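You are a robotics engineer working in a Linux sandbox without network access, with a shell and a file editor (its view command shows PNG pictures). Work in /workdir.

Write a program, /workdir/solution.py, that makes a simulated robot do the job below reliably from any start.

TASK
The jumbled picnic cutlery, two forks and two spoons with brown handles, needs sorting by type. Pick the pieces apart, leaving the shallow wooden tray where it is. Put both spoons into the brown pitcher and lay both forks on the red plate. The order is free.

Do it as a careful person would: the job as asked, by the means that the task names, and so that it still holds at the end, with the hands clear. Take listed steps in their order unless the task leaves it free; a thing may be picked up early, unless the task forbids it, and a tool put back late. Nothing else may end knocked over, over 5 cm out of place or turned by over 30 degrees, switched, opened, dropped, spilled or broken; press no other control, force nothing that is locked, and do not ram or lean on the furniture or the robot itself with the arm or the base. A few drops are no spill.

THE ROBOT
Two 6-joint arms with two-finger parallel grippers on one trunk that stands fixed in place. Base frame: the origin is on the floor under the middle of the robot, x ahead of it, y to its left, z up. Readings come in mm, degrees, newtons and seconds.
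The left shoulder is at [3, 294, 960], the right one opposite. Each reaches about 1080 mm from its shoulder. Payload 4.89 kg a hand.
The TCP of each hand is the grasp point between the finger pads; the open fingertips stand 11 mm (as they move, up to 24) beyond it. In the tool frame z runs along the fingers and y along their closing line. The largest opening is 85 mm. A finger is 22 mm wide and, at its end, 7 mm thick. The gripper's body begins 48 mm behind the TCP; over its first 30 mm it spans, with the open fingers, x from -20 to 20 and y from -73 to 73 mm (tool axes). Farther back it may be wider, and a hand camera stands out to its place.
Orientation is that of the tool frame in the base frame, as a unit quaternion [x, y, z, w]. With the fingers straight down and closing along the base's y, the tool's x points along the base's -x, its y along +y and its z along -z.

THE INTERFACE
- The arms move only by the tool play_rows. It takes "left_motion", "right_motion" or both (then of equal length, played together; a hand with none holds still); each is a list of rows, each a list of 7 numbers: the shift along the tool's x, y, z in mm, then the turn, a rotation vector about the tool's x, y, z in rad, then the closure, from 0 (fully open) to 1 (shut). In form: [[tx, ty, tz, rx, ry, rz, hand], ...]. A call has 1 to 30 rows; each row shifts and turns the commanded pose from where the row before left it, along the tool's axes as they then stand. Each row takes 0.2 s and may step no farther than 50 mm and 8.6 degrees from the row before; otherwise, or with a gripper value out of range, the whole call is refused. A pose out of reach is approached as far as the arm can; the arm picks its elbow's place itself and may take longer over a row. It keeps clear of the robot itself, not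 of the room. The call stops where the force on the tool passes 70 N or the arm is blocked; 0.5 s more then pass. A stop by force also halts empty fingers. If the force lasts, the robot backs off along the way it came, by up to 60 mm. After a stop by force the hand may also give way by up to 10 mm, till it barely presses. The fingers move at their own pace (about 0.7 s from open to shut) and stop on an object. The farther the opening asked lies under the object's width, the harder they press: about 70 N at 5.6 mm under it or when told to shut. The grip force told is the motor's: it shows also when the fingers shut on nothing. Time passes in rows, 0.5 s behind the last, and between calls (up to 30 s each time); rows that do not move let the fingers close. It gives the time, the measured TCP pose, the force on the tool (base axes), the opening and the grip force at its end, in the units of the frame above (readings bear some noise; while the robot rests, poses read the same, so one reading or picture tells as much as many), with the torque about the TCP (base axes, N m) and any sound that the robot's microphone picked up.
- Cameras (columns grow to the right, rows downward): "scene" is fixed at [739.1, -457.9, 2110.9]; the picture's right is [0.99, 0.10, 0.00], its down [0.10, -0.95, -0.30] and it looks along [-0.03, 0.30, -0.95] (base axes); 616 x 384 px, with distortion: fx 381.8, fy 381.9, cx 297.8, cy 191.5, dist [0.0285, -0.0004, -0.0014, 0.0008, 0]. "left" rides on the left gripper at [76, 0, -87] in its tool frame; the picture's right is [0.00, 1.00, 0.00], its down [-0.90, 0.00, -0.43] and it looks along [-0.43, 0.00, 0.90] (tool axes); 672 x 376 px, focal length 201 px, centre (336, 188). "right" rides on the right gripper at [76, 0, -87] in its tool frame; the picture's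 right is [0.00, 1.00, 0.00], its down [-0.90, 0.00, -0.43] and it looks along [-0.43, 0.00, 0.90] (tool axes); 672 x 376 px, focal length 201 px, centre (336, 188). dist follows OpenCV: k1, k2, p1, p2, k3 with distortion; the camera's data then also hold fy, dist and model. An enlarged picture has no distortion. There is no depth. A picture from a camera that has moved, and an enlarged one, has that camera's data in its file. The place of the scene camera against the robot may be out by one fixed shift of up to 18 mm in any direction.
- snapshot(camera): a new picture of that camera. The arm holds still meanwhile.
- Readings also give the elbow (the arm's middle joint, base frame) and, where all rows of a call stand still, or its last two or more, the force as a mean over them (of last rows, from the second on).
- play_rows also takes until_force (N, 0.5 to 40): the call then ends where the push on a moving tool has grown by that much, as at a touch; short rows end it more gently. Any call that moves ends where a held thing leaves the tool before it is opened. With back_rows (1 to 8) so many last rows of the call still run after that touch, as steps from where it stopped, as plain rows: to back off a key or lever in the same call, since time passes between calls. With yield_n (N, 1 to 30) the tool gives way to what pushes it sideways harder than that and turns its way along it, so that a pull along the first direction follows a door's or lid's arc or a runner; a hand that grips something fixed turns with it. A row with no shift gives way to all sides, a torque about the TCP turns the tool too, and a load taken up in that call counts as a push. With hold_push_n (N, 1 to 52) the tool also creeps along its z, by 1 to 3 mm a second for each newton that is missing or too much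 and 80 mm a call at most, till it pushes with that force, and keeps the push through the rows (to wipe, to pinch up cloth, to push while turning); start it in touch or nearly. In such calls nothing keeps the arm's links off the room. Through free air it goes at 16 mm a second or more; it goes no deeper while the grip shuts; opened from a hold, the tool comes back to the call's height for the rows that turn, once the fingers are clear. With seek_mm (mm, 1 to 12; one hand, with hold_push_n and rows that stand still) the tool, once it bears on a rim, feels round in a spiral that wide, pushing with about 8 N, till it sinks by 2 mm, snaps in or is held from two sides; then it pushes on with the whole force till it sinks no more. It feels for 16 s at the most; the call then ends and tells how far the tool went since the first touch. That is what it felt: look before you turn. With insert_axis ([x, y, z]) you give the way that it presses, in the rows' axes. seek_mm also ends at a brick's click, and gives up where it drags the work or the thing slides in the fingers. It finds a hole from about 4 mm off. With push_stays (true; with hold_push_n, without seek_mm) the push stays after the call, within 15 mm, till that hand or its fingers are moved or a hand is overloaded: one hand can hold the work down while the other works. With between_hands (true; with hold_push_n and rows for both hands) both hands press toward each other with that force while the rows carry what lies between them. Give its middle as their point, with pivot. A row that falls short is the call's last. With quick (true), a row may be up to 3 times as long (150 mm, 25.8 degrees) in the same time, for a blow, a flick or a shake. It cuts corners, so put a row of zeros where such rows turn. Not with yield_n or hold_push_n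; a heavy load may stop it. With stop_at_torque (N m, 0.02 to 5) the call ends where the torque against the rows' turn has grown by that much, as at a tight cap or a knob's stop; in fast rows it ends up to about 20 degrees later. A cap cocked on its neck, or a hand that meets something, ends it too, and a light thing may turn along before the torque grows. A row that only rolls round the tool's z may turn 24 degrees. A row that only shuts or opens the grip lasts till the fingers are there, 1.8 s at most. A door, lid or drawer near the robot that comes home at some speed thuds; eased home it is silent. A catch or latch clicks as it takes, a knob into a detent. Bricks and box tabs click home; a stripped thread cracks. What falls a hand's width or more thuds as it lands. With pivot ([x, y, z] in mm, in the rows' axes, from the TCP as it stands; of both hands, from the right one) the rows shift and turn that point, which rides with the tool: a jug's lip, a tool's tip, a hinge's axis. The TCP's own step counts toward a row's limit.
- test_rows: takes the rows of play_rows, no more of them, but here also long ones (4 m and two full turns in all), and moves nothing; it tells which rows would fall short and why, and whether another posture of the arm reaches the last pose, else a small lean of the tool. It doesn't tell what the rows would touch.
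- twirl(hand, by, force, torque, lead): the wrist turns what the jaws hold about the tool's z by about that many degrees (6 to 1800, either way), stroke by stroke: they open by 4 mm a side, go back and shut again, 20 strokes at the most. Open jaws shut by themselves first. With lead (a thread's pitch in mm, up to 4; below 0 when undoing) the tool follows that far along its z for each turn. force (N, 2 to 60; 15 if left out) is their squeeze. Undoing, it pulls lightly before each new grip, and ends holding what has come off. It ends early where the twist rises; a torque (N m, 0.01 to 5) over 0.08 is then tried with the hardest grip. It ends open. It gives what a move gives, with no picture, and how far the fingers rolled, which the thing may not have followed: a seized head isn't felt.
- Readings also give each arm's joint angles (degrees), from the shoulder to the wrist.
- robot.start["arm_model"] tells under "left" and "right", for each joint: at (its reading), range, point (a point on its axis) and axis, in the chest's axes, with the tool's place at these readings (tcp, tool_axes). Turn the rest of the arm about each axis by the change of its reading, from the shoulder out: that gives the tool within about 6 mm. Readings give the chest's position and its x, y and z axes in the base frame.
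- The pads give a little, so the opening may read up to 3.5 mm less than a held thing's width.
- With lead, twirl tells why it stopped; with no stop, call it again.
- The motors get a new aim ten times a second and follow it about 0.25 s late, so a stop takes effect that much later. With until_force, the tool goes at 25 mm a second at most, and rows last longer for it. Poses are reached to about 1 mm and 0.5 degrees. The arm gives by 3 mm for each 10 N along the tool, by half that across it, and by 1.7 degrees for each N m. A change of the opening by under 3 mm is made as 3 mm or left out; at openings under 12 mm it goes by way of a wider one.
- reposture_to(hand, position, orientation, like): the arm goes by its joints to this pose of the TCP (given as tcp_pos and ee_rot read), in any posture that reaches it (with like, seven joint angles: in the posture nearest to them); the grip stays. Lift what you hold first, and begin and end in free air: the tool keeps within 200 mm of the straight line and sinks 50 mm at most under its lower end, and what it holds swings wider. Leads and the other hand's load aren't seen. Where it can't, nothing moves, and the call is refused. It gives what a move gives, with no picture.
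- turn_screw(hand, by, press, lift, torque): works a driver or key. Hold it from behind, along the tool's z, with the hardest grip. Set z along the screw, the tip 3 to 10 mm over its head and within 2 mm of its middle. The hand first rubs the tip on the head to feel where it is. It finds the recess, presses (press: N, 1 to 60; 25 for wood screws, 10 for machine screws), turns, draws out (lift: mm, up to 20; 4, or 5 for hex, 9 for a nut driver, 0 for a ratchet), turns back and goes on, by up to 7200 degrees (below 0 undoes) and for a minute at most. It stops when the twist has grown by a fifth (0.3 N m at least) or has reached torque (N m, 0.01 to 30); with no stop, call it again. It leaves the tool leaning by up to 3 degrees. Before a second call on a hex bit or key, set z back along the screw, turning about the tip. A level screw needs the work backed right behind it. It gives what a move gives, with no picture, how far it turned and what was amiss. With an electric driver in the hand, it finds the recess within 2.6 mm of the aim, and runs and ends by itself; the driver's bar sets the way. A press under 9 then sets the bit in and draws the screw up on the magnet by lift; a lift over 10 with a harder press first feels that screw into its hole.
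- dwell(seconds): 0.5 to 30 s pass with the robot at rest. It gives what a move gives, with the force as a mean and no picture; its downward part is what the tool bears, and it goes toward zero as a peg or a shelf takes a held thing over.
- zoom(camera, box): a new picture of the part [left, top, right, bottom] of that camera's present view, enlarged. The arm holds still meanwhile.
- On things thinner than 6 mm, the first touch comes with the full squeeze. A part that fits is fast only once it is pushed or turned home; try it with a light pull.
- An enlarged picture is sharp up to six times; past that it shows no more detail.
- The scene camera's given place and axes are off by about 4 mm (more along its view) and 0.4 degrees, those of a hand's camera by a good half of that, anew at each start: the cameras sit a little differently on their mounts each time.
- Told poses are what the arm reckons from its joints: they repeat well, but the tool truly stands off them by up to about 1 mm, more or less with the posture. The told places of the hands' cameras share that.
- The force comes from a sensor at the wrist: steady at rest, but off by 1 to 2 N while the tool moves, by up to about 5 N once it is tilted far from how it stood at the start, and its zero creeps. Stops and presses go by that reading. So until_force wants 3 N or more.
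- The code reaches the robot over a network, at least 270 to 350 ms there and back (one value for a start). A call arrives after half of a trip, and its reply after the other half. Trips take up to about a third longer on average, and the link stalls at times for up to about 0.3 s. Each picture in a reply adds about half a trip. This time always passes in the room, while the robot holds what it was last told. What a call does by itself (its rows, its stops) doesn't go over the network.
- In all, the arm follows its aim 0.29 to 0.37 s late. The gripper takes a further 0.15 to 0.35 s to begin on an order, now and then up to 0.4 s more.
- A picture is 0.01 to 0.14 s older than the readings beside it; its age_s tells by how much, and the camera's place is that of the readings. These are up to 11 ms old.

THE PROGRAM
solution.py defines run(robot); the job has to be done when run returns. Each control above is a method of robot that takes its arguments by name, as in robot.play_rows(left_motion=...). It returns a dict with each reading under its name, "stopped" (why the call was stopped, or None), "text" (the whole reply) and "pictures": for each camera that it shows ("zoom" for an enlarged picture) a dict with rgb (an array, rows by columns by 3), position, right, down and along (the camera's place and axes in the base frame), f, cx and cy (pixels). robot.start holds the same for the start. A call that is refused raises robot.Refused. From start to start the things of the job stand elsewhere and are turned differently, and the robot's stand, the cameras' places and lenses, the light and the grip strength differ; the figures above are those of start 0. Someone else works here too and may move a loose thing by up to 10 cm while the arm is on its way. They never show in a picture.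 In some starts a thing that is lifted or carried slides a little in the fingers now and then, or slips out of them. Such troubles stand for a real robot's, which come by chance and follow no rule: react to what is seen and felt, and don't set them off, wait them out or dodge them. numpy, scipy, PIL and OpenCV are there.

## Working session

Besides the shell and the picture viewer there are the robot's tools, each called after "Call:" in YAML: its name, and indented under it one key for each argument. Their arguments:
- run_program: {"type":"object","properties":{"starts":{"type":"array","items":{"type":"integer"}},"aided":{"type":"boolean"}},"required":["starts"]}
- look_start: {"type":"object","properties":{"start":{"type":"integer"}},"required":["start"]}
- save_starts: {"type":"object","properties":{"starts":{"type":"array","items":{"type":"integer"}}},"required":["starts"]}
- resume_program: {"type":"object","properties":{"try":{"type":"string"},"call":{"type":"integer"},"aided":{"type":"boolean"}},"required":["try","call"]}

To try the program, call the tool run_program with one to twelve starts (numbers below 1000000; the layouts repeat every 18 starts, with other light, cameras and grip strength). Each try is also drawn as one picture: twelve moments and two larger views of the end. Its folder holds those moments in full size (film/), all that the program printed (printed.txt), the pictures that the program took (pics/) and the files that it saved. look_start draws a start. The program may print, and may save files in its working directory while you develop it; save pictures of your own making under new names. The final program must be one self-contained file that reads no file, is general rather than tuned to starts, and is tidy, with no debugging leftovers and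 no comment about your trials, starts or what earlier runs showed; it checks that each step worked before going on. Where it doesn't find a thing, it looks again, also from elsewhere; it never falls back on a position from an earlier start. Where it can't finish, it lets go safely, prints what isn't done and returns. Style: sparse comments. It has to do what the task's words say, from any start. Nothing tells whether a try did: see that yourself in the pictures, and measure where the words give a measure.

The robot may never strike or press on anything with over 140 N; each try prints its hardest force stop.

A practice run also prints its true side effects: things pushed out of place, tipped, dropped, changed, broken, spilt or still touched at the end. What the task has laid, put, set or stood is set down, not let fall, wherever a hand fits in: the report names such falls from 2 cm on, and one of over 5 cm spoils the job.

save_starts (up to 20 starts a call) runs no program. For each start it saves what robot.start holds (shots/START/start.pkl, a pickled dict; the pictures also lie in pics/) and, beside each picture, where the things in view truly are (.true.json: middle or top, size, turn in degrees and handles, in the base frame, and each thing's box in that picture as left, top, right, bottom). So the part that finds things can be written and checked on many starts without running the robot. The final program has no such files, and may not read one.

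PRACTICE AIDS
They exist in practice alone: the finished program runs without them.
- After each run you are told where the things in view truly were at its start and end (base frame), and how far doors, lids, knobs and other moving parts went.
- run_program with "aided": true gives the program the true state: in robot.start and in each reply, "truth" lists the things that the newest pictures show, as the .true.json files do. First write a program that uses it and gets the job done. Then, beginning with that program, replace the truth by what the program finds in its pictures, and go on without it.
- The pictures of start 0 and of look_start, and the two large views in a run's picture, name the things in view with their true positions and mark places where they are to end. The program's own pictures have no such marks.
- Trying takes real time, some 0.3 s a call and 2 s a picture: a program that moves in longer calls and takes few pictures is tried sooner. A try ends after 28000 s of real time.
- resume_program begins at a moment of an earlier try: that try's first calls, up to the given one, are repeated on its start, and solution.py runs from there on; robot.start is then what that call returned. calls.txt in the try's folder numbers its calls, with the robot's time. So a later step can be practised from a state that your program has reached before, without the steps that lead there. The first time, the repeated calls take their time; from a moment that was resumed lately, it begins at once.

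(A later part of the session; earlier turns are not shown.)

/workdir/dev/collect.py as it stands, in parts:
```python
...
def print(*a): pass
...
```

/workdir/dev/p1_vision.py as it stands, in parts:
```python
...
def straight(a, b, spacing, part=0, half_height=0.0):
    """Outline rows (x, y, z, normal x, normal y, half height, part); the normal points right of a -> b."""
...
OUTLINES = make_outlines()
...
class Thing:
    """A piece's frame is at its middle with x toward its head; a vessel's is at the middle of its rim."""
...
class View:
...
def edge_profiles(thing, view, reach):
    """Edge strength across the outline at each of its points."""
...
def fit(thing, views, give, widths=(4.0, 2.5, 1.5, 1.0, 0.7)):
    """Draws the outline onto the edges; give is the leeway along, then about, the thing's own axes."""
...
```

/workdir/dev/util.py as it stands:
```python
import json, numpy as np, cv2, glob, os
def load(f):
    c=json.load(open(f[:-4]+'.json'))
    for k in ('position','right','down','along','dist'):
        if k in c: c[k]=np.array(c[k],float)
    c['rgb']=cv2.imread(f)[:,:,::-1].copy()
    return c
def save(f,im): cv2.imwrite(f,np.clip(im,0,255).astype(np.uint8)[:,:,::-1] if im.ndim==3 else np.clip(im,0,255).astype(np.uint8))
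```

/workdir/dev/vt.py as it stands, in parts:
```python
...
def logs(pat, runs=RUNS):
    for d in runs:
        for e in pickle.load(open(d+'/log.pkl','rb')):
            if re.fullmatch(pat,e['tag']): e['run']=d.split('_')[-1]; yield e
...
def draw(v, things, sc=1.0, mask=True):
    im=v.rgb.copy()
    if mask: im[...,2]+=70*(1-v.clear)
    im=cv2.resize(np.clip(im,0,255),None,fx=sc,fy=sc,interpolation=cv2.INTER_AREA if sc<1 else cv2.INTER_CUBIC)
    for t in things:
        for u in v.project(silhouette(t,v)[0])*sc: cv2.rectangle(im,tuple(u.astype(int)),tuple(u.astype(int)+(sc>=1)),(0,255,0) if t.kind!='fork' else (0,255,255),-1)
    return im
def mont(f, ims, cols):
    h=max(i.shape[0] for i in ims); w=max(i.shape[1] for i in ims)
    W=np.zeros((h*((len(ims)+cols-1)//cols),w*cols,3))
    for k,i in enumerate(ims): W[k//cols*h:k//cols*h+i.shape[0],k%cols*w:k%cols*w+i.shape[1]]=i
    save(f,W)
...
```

View /workdir/pics/a.png

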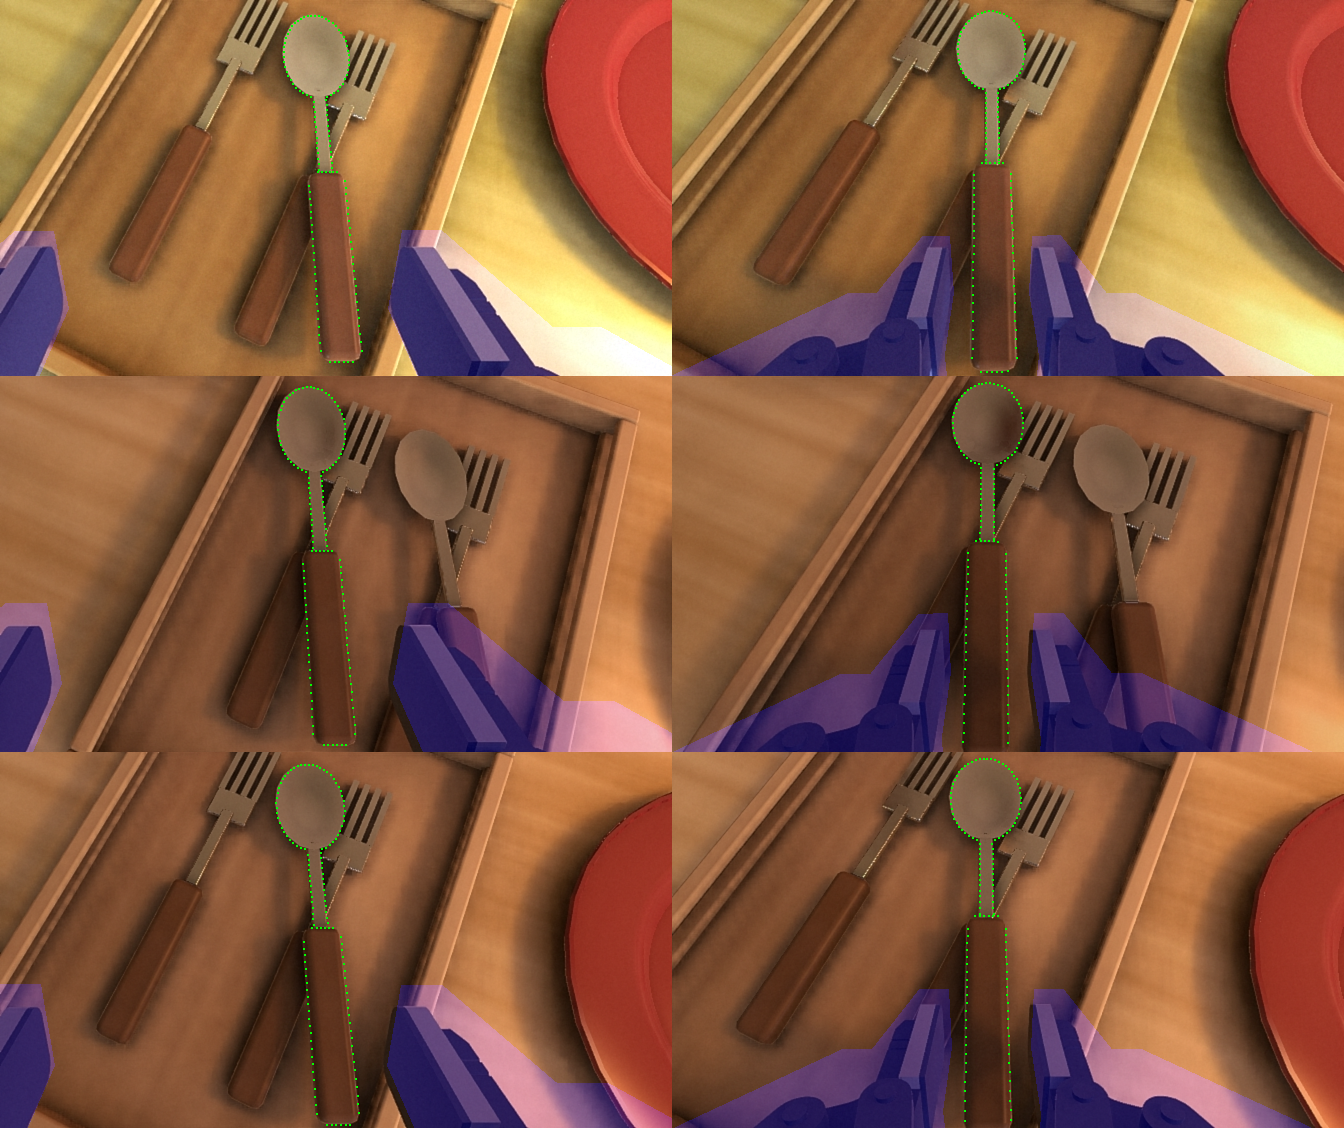

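```bash
cd /workdir; cat > dev/t2.py <<'EOF'
exec(open('dev/vt.py').read())
import p1_vision as V
def fingers(w=42.5, th=7.0, tip=11.0, hw=11.0, L=37.0):
    rows=[]
    for s in (-1,1):
        rows+=straight([s*w,tip-34,hw],[s*w,tip-2,hw],2.0)+straight([s*w,tip-20,-hw],[s*w,tip-4,-hw],2.0)
        rows+=straight([s*(w+th),tip-34,hw],[s*(w+th),tip-2,hw],2.0)
        for z in (tip,tip-L): rows+=straight([s*(w+1),z,hw],[s*(w+th-1),z,hw],0.6)
    return np.array(rows)
V.OUTLINES['fingers']=fingers()
ims=[]; D=[]
for e in logs('over_(left|right)'):
    v=View(e['cam']); t=Thing('fingers',e['p'],e['R'][:,[1,2,0]])
    f=fit(t,[v],[5,5,5,.01,.01,.01],(3,2,1.2,.8,.5)); d=e['R'].T@(f.p-t.p); D.append(d)
    print(e['run'],e['tag'],d,round(f.score,2))
    if len(ims)<4: im=draw(v,[f],4,False); ims.append(im[820:1250,880:1810])
print(np.mean(D,0),np.std(D,0))
mont('pics/a.png',ims[:4:3],1)
EOF
python3 dev/t2.py
```

```text
start0 over_left [-1.16  1.47 -2.73] 0.86
start0 over_right [ 0.43  1.66 -5.26] 0.88
start1 over_left [-0.22  0.61 -0.9 ] 0.78
start1 over_right [ 5.2  -0.05 -5.77] 0.88
start2 over_left [ 0.7  -0.58 -5.77] 0.85
start2 over_right [ 2.96  1.65 -8.19] 0.84
start3 over_left [ 1.09 -2.34 -5.21] 0.84
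start3 over_right [ 2.56 -1.01 -4.19] 0.87
start6 over_left [-0.3  -0.39 -5.83] 0.85
start6 over_right [ 4.72  1.59 -5.76] 0.87
start7 over_left [ 2.32 -0.99 -4.66] 0.83
start7 over_right [ 3.62  2.11 -8.1 ] 0.84
start9 over_left [ 0.24 -1.15 -7.14] 0.85
start9 over_right [-0.82  0.79 -4.71] 0.88
start11 over_left [ 2.53 -0.8  -6.73] 0.81
start11 over_right [ 0.62  1.27 -4.22] 0.82
start14 over_left [ 3.57 -1.31 -6.58] 0.83
start14 over_right [ 2.73 -0.48 -3.74] 0.84
start15 over_left [-0.58 -1.77 -7.25] 0.85
start15 over_right [ 1.28  2.64 -1.04] 0.75
start16 over_left [ 3.12 -0.27 -3.67] 0.83
start16 over_right [ 3.79  0.95 -5.  ] 0.84
start17 over_left [-0.12 -1.68 -4.58] 0.83
start17 over_right [ 6.08  2.15 -0.1 ] 0.87
[ 1.85  0.17 -4.88] [1.99 1.4  2.08]
```

View /workdir/pics/a.png

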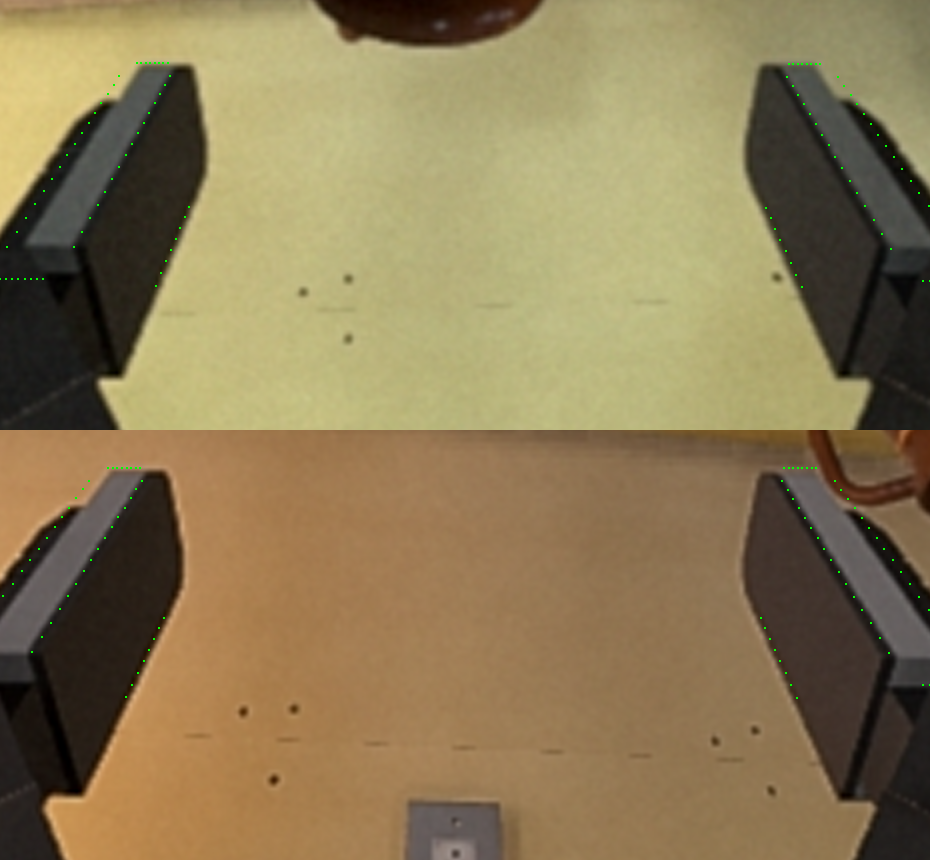

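```bash
cd /workdir; cat > dev/t2.py <<'EOF'
exec(open('dev/vt.py').read())
import p1_vision as V
def fingers(w=42.5, th=5.5, tip=7.0, hw=11.0, L=32.0, hb=11.):
    rows=[]
    for s in (-1,1):
        rows+=straight([s*w,tip-L+2,hw],[s*w,tip-2,hw],2.0,0)+straight([s*w,tip-26,-hb],[s*w,tip-8,-hb],1.5,1)
        rows+=straight([s*(w+th),tip-L+2,hw],[s*(w+th),tip-2,hw],2.0,2)
        for k,z in enumerate((tip,tip-L)): rows+=straight([s*(w+1),z,hw],[s*(w+th-1),z,hw],0.3,3+k)
    return np.array(rows)
E=[(e,View(e['cam'])) for e in logs('over_(left|right)')]
par=dict(w=42.5,th=5.5,tip=7.,hw=11.,L=32.,hb=11.)
for it in range(6):
    V.OUTLINES['fingers']=O=fingers(**par); D=[]; res=[]; F=[]
    for e,v in E:
        t=Thing('fingers',e['p'],e['R'][:,[1,2,0]])
        f=fit(t,[v],[5,5,5,.01,.01,.01],(3,2,1.2,.8,.5)); D.append(e['R'].T@(f.p-t.p)); F.append(f)
        P,N,T,off,st,seen=edge_profiles(f,v,2.0); m=(st**2@off)/((st**2).sum(1)+1e-12)
        Nl=O[:,3:5]; sg=np.where(O[:,6]>=3,Nl[:,1],Nl[:,0]*np.sign(O[:,0]))
        res.append([np.median((m*sg)[O[:,6]==k]) for k in range(5)])
    r=np.median(res,0); d=np.mean(D,0); print({k:round(float(v),2) for k,v in par.items()},'res',r,'mean',d,'sd',np.std(D,0))
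    par['th']+=r[2]-r[0]; par['L']+=r[3]-r[4]; par['tip']+=d[2]; par['hw']+=d[0]; par['hb']+=-d[0]-(r[1]-r[0])*2
pickle.dump({(e['run'],e['tag'][5:]):d for (e,v),d in zip(E,D)},open('dev/cal.pkl','wb'))
for (e,v),d,f in zip(E,D,F): print(e['run'],e['tag'],d,round(f.score,2),end=' | ' if 'left' in e['tag'] else '\n')
mont('pics/a.png',[draw(E[k][1],[F[k]],4,False)[820:1250,880:1810] for k in (0,23)],1)
EOF
python3 dev/t2.py
```

```text
{'w': 42.5, 'th': 5.5, 'tip': 7.0, 'hw': 11.0, 'L': 32.0, 'hb': 11.0} res [ 0.1  -0.45  0.7   0.64 -0.3 ] mean [ 1.75  0.21 -2.16] sd [2.03 1.39 1.84]
{'w': 42.5, 'th': 6.1, 'tip': 4.84, 'hw': 12.75, 'L': 32.93, 'hb': 10.35} res [ 0.14  0.13  0.88  0.16 -0.09] mean [-0.09  0.16  0.75] sd [2.04 1.41 1.83]
{'w': 42.5, 'th': 6.84, 'tip': 5.58, 'hw': 12.66, 'L': 33.19, 'hb': 10.47} res [-0.12 -0.05  0.56 -0.09  0.01] mean [ 0.39  0.16 -0.3 ] sd [2.01 1.38 1.81]
{'w': 42.5, 'th': 7.52, 'tip': 5.29, 'hw': 13.05, 'L': 33.09, 'hb': 9.93} res [-0.13 -0.15  0.05  0.    0.01] mean [ 0.06  0.18 -0.16] sd [2.   1.37 1.81]
{'w': 42.5, 'th': 7.69, 'tip': 5.12, 'hw': 13.11, 'L': 33.08, 'hb': 9.91} res [-0.12 -0.11  0.01  0.    0.  ] mean [-0.03  0.19  0.03] sd [1.99 1.36 1.8 ]
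{'w': 42.5, 'th': 7.82, 'tip': 5.15, 'hw': 13.08, 'L': 33.07, 'hb': 9.93} res [-0.09 -0.09 -0.01  0.01  0.  ] mean [-0.05  0.19  0.05] sd [1.99 1.36 1.81]
start0 over_left [-3.12  1.42  2.89] 0.73 | start0 over_right [-1.26  1.65 -0.59] 0.76
start1 over_left [-2.14  0.56  4.68] 0.71 | start1 over_right [ 3.51  0.01 -0.84] 0.66
start2 over_left [-1.15 -0.55 -0.37] 0.79 | start2 over_right [ 1.17  1.6  -3.3 ] 0.71
start3 over_left [-0.83 -2.25  0.28] 0.75 | start3 over_right [ 0.68 -0.94  1.18] 0.73
start6 over_left [-2.23 -0.37 -0.71] 0.73 | start6 over_right [ 3.01  1.56 -0.76] 0.72
start7 over_left [ 0.34 -0.94  0.86] 0.73 | start7 over_right [ 1.5   2.08 -3.39] 0.72
start9 over_left [-1.72 -1.08 -2.27] 0.77 | start9 over_right [-2.67  0.76  0.2 ] 0.74
start11 over_left [ 0.56 -0.69 -1.25] 0.77 | start11 over_right [-1.3   1.32  0.63] 0.71
start14 over_left [ 1.41 -1.26 -0.68] 0.74 | start14 over_right [ 0.89 -0.44  1.68] 0.79
start15 over_left [-2.32 -1.72 -2.13] 0.78 | start15 over_right [-0.48  2.61  0.71] 0.67
start16 over_left [ 1.02 -0.22  1.69] 0.73 | start16 over_right [1.79 0.9  0.38] 0.73
start17 over_left [-1.99 -1.6   0.65] 0.84 | start17 over_right [4.25 2.18 1.58] 0.62
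```

View /workdir/pics/a.png

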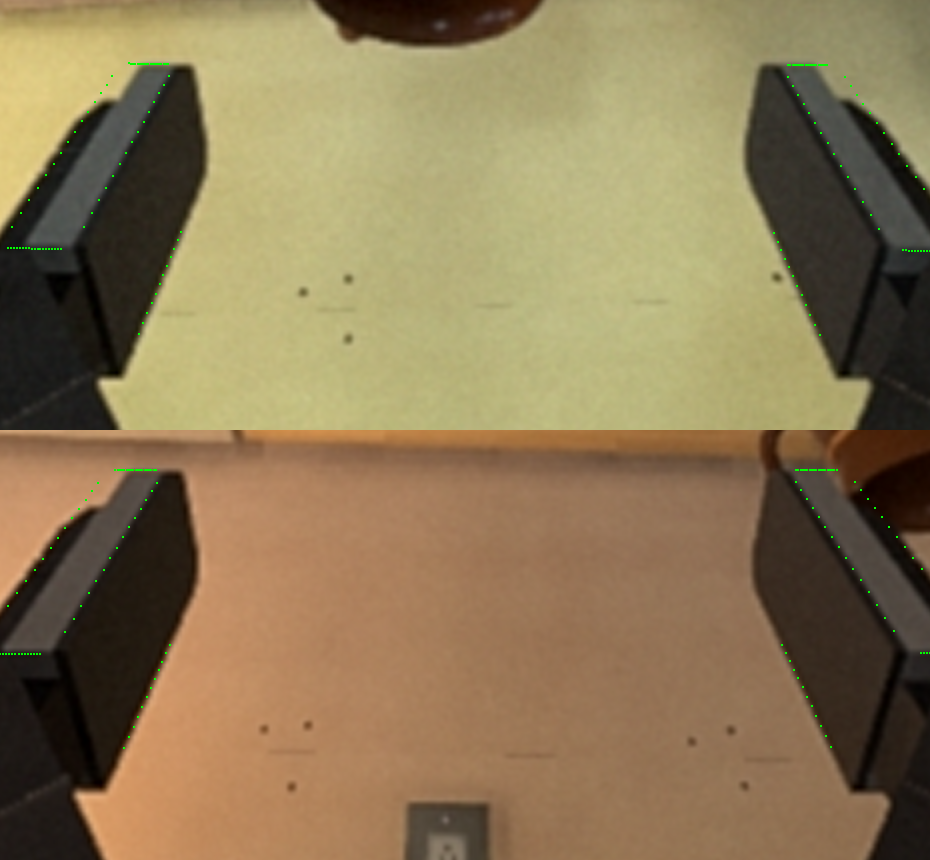

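```bash
cd /workdir && ls -la . dev && cat dev/p1_vision.py
```

```text
.:
total 40
drwxr-xr-x  7 agent agent  4096 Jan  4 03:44 .
drwxr-xr-x 22 root  root   4096 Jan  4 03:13 ..
drwxr-xr-x  2 agent agent  4096 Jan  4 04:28 dev
drwxr-xr-x  2 agent agent  4096 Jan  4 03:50 pics
drwxr-xr-x 29 agent agent  4096 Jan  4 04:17 runs
drwxr-xr-x 20 agent agent  4096 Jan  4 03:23 shots
-rw-r--r--  1 agent agent 11365 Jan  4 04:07 solution.py
drwxr-xr-x  3 agent agent  4096 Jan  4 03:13 start0

dev:
total 80
drwxr-xr-x 2 agent agent  4096 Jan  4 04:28 .
drwxr-xr-x 7 agent agent  4096 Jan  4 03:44 ..
-rw-r--r-- 1 agent agent  2249 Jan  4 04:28 cal.pkl
-rw-r--r-- 1 agent agent 11365 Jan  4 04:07 collect.py
-rw-r--r-- 1 agent agent  5352 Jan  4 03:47 lib0.py
-rw-r--r-- 1 agent agent   630 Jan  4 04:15 logm.py
-rw-r--r-- 1 agent agent  1300 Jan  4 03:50 meas.py
-rw-r--r-- 1 agent agent   606 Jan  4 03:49 mont.py
-rw-r--r-- 1 agent agent 13536 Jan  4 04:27 p1_vision.py
-rw-r--r-- 1 agent agent  1068 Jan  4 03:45 reach.py
-rw-r--r-- 1 agent agent   809 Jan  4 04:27 t1.py
-rw-r--r-- 1 agent agent  1583 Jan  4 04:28 t2.py
-rw-r--r-- 1 agent agent   380 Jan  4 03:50 util.py
-rw-r--r-- 1 agent agent  1772 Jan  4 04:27 vt.py
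"""Sorts cutlery: two spoons go into the pitcher, two forks onto the plate.

Lengths are in mm and angles in degrees. Things are found by fitting their outlines to picture edges.
"""
from dataclasses import dataclass, replace
from itertools import product

import cv2
import numpy as np
from scipy import fft
from scipy.spatial.transform import Rotation

UP = np.array([0.0, 0.0, 1.0])

HALF_LENGTH = 95.0
HANDLE_FRONT = -6.0
HANDLE_HALF_WIDTH = 8.5
HANDLE_HALF_HEIGHT = 5.5
HEAD_START = 40.0
HEAD_HALF_WIDTH = {"spoon": 18.5, "fork": 12.0}
TRAY_HALF = np.array([145.0, 100.0])
TRAY_WALL, TRAY_FLOOR, TRAY_HEIGHT = 10.0, 10.0, 30.0
PLATE_RADIUS, PLATE_HEIGHT = 128.0, 21.0
PITCHER_RADIUS, PITCHER_HEIGHT, PITCHER_FLOOR = 80.0, 185.0, 8.0


def toward(heading):
    return np.array([np.cos(np.radians(heading)), np.sin(np.radians(heading)), 0.0])


def heading_of(vector):
    return float(np.degrees(np.arctan2(vector[1], vector[0])))


def turn(axis, degrees):
    return Rotation.from_rotvec(np.radians(degrees) * np.asarray(axis, float)).as_matrix()


def angle_between(a, b):
    return float(np.degrees(Rotation.from_matrix(a.T @ b).magnitude()))


def box_corners(xs, ys, zs):
    return np.array(list(product(xs, ys, zs)), float)


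# ---------------------------------------------------------------- outlines


def straight(a, b, spacing, part=0, half_height=0.0):
    """Outline rows (x, y, z, normal x, normal y, half height, part); the normal points right of a -> b."""
    a, b = np.array(a, float), np.array(b, float)
    length = np.linalg.norm(b - a)
    count = max(2, round(length / spacing))
    normal = np.array([b[1] - a[1], a[0] - b[0]]) / length
    return [[*(a + (b - a) * (i + 0.5) / count), *normal, half_height, part] for i in range(count)]


def oval(middle, a, b, count, part=0, half_height=0.0, gap=0.0):
    rows = []
    for t in np.linspace(gap - np.pi, np.pi - gap, count, endpoint=gap > 0):
        normal = np.array([b * np.cos(t), a * np.sin(t)])
        point = np.add(middle, [a * np.cos(t), b * np.sin(t), 0])
        rows.append([*point, *normal / np.linalg.norm(normal), half_height, part])
    return rows


def bar(x0, x1, y, half_width, spacing, part, half_height):
    return (straight([x0, y - half_width, 0], [x1, y - half_width, 0], spacing, part, half_height)
            + straight([x1, y + half_width, 0], [x0, y + half_width, 0], spacing, part, half_height))


def across(x, y0, y1, part, half_height):
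    return straight([x, y0, 0], [x, y1, 0], 2.0, part, half_height)


def rectangle(half):
    corners = [[-half[0], -half[1], 0], [half[0], -half[1], 0], [half[0], half[1], 0], [-half[0], half[1], 0]]
    return [row for i in range(4) for row in straight(corners[i - 1], corners[i], 8.0, part=i)]


def make_outlines():
    stem = (bar(-HALF_LENGTH + 3, HANDLE_FRONT - 3, 0, HANDLE_HALF_WIDTH, 3.5, 0, 4.0)
            + across(-HALF_LENGTH, 6, -6, 0, 4.0) + across(HANDLE_FRONT, -6, 6, 0, 4.0)
            + bar(HANDLE_FRONT + 2, HEAD_START - 1, 0, 3.2, 3.0, 1, 1.2))
    bowl = oval([67.5, 0, 0], 27.5, HEAD_HALF_WIDTH["spoon"], 50, 2, 1.0, gap=0.25)
    prongs = (bar(41, 57, 0, 12.0, 3.0, 2, 1.0) + across(HEAD_START, 12, 4, 2, 1.0) + across(HEAD_START, -4, -12, 2, 1.0)
              + [row for y in (-10.2, -3.4, 3.4, 10.2)
                 for row in bar(60, 93, y, 1.8, 7.0, 2, 0.5) + across(HALF_LENGTH, y - 1, y + 1, 2, 0.5)])
    outlines = {
        "spoon": stem + bowl,
        "fork": stem + prongs,
        "tray": rectangle(TRAY_HALF) + rectangle(TRAY_HALF - TRAY_WALL),
        "plate": oval([0, 0, 0], PLATE_RADIUS, PLATE_RADIUS, 120, half_height=1.5),
        "pitcher": oval([0, 0, 0], PITCHER_RADIUS, PITCHER_RADIUS, 100, half_height=1.0),
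    }
    return {kind: np.array(rows) for kind, rows in outlines.items()}


OUTLINES = make_outlines()


@dataclass(eq=False)
class Thing:
    """A piece's frame is at its middle with x toward its head; a vessel's is at the middle of its rim."""
    kind: str
    p: np.ndarray
    R: np.ndarray
    score: float = 0.0

    @property
    def heading(self):
        return heading_of(self.R[:, 0])

    def along(self, distance):
        return self.p + np.multiply.outer(distance, self.R[:, 0])

    def carried(self, p, R):
        """This thing, given in a frame that stands at (p, R)."""
        return replace(self, p=p + R @ self.p, R=R @ self.R)

    def seen_from(self, p, R):
        return replace(self, p=R.T @ (self.p - p), R=R.T @ self.R)


# ---------------------------------------------------------------- pictures


class View:
    def __init__(self, picture):
        self.position = np.array(picture["position"], float)
        self.axes = np.array([picture["right"], picture["down"], picture["along"]], float)
        self.focal = np.array([picture["f"], picture.get("fy", picture["f"])])
        self.centre = np.array([picture["cx"], picture["cy"]])
        self.distortion = picture.get("dist")
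        self.rgb = np.asarray(picture["rgb"], np.float32)
        self.tone = np.log(cv2.GaussianBlur(self.rgb, (0, 0), 0.7) + 14)
        self.clear = np.ones(self.rgb.shape[:2], np.float32)
        self.size = np.array(self.clear.shape[::-1])

    def project(self, points):
        local = (points - self.position) @ self.axes.T
        flat = local[..., :2] / np.maximum(local[..., 2:], 1.0)
        if self.distortion is not None:
            k1, k2, p1, p2, k3 = self.distortion
            x, y = np.moveaxis(np.clip(flat, -2, 2), -1, 0)
            r2 = x * x + y * y
            radial = 1 + r2 * (k1 + r2 * (k2 + r2 * k3))
            flat = np.stack([x * radial + 2 * p1 * x * y + p2 * (r2 + 2 * x * x),
                             y * radial + p1 * (r2 + 2 * y * y) + 2 * p2 * x * y], -1)
        return np.clip(flat * self.focal + self.centre, -9000, 9000)

    def hide(self, solids):
        for corners in solids:
            cv2.fillConvexPoly(self.clear, cv2.convexHull(self.project(corners).astype(np.int32)), 0)

    def sample(self, points, image=None):
        """Values at a 2-D array of points, and where they can be seen."""
        pixels = (self.project(points) - 0.5).astype(np.float32)
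        values = cv2.remap(self.tone if image is None else image, pixels, None, cv2.INTER_LINEAR,
                           borderMode=cv2.BORDER_REPLICATE)
        return values, cv2.remap(self.clear, pixels, None, cv2.INTER_LINEAR) > 0.99

    def pixel_size(self, point):
        return max(float((point - self.position) @ self.axes[2]), 1.0) / self.focal[0]

    def plan_view(self, middle, half, cell):
        """The picture laid out on the level plane through middle: grid points, tones, visibility."""
        xs, ys = (np.arange(-h, h + cell / 2, cell) for h in half)
        grid = middle + np.stack(np.meshgrid(xs, ys, [0.0], indexing="ij"), -1)[:, :, 0]
        blur = 0.4 * cell / self.pixel_size(middle)
        return grid, *self.sample(grid, cv2.GaussianBlur(self.tone, (0, 0), blur) if blur > 0.5 else None)


def edge_field(tone, seen):
    """Edge direction as a doubled angle in a complex number, whose size saturates at 1."""
    gx, gy = (cv2.Sobel(tone, cv2.CV_32F, dx, dy) / 8 for dx, dy in ((0, 1), (1, 0)))
    field = ((gx + 1j * gy) ** 2).sum(-1) / ((gx * gx + gy * gy).sum(-1) + 0.06 ** 2)
    return (field * cv2.erode(seen.astype(np.uint8), np.ones((3, 3)))).astype(np.complex64)


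def scan(views, kind, middle, half, cell, headings=(0.0,), most=6):
    """The best places for a level outline, with its frame within half of middle."""
    outline = OUTLINES[kind]
    margin = np.linalg.norm(outline[:, :2], axis=1).max() + 2 * cell
    field = 0
    for view in views:
        grid, tone, seen = view.plan_view(middle, np.add(half, margin), cell)
        field = field + edge_field(tone, seen) / len(views)
    shape = [fft.next_fast_len(n) for n in field.shape]
    softness = np.add.outer(fft.fftfreq(shape[0]) ** 2, fft.fftfreq(shape[1]) ** 2)
    spectrum = fft.fft2(field, shape) * np.exp(-2 * (np.pi * 0.8) ** 2 * softness).astype(np.float32)
    inner = (slice(int(margin / cell), -int(margin / cell)),) * 2
    grid = grid[inner]
    best, best_heading = np.full(grid.shape[:2], -1.0), np.zeros(grid.shape[:2])
    for heading in headings:
        spin = np.exp(1j * np.radians(heading))
        spots = (outline[:, 0] + 1j * outline[:, 1]) * spin / cell
        stamp = np.zeros(shape, np.complex64)
        np.add.at(stamp, (np.rint(spots.real).astype(int), np.rint(spots.imag).astype(int)),
                  ((outline[:, 3] + 1j * outline[:, 4]) * spin) ** 2 / len(outline))
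        match = fft.ifft2(spectrum * fft.fft2(stamp).conj()).real[:field.shape[0], :field.shape[1]][inner]
        best_heading[match > best] = heading
        best = np.maximum(best, match)
    found = []
    for _ in range(most):
        peak = np.unravel_index(best.argmax(), best.shape)
        if best[peak] < 0.12:
            break
        found.append(Thing(kind, grid[peak], turn(UP, best_heading[peak]), best[peak]))
        best[np.linalg.norm(grid - grid[peak], axis=-1) < 10] = -1
    return found


def silhouette(thing, view):
    """Points, outward normals and tangents of the outline as this view sees it."""
    outline = OUTLINES[thing.kind]
    points = thing.p + outline[:, :3] @ thing.R.T
    normals = outline[:, 3:5] @ thing.R[:, :2].T
    top, sight = thing.R[:, 2], view.position - points
    slant = (normals * sight).sum(1) / np.where(np.abs(sight @ top) < 1, 1, sight @ top)
    points = points - (np.tanh(6 * slant) * outline[:, 5])[:, None] * top
    return points, normals, np.cross(top, normals)


def edge_profiles(thing, view, reach):
    """Edge strength across the outline at each of its points."""
    points, normals, tangents = silhouette(thing, view)
    step = max(0.6 * view.pixel_size(thing.p), reach / 14, 0.25)
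    offsets = step * np.arange(-np.ceil(reach / step) - 1, np.ceil(reach / step) + 1.5)
    line = points[:, None] + offsets[:, None] * normals[:, None]
    (a, seen_a), (b, seen_b), (c, seen_c) = (view.sample(line + k * 2 * step * tangents[:, None]) for k in (-1, 0, 1))
    mean = (a + b + c) / 3
    over = ((mean[:, 2:] - mean[:, :-2]) ** 2).sum(-1)
    beside = (((a - c) / 2)[:, 1:-1] ** 2).sum(-1)
    strength = np.maximum(over - 2 * beside, 0)
    return points, normals, tangents, offsets[1:-1], strength, (seen_a & seen_b & seen_c).all(1)


def support(thing, views):
    """For each part of the outline, the share of its visible points that lie on an edge."""
    parts = OUTLINES[thing.kind][:, 6].astype(int)
    hits, counts = np.zeros(parts.max() + 1), np.zeros(parts.max() + 1)
    for view in views:
        reach = max(0.006 * np.linalg.norm(OUTLINES[thing.kind][:, :2], axis=1).max(), 0.6 * view.pixel_size(thing.p))
        *_, strength, seen = edge_profiles(thing, view, reach)
        peak = strength.max(1)
        np.add.at(hits, parts, seen * peak / (peak + 0.05 ** 2))
        np.add.at(counts, parts, seen)
    return hits / np.maximum(counts, 0.3 * np.bincount(parts))


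def fit(thing, views, give, widths=(4.0, 2.5, 1.5, 1.0, 0.7)):
    """Draws the outline onto the edges; give is the leeway along, then about, the thing's own axes."""
    stiffness = 1 / np.r_[give[:3], np.radians(give[3:])] ** 2
    moved = np.zeros(6)
    for width in np.repeat(widths, 3):
        normal_matrix, pull = np.diag(stiffness), -stiffness * moved
        for view in views:
            sigma = max(width, 0.8 * view.pixel_size(thing.p))
            points, normals, tangents, offsets, strength, seen = edge_profiles(thing, view, 2.5 * sigma)
            peak = strength.max(1, keepdims=True)
            votes = (strength / (peak + 0.05 ** 2)) ** 1.5 * np.exp(-0.5 * (offsets / sigma) ** 2)
            miss = votes @ offsets / (votes.sum(1) + 1e-6)
            weight = seen * votes.max(1) / (sigma + view.pixel_size(thing.p)) ** 2
            sheet = np.cross(points - view.position, tangents)
            gain = sheet / ((sheet * normals).sum(1, keepdims=True) + 1e-6)
            weight = weight * (np.linalg.norm(gain, axis=1) < 4)
            jacobian = np.hstack([gain @ thing.R, np.cross(points - thing.p, gain) @ thing.R])
            normal_matrix = normal_matrix + jacobian.T @ (weight[:, None] * jacobian)
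            pull = pull + jacobian.T @ (weight * miss)
        change = np.linalg.solve(normal_matrix, pull)
        moved += change
        thing = replace(thing, p=thing.p + thing.R @ change[:3], R=thing.R @ Rotation.from_rotvec(change[3:]).as_matrix())
    parts = support(thing, views)
    return replace(thing, score=float((parts.mean() + parts.min()) / 2))


def finger_reach(opening):
    """How far the fingertips stand beyond the TCP."""
    return np.interp(opening, [0, 20, 30, 45, 65, 85], [24, 24, 23.3, 21.5, 17.5, 11])


def hand_solids(opening):
    """Convex solids, in the tool frame, that cover the hand in its own camera's picture."""
    gap, tip = opening / 2, finger_reach(opening)
    solids = [box_corners([-38, 38], [-40, 40], [-90, -62]), box_corners([-22, 22], [-30, 30], [-70, -46])]
    for side in (-1, 1):
        root = box_corners([-15, 15], [side * (gap - 1), side * (gap + 22)], [tip - 50, tip - 34])
        solids.append(np.vstack([box_corners([-12, 12], [side * (gap - 0.5), side * (gap + 9)], [tip + 1]),
                                 box_corners([-12, 12], [side * (gap - 0.5), side * (gap + 18)], [tip - 38])]))
        solids.append(np.vstack([root, box_corners([-21, 21], [side * 4, side * 78], [-85, -62])]))
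    return solids
```

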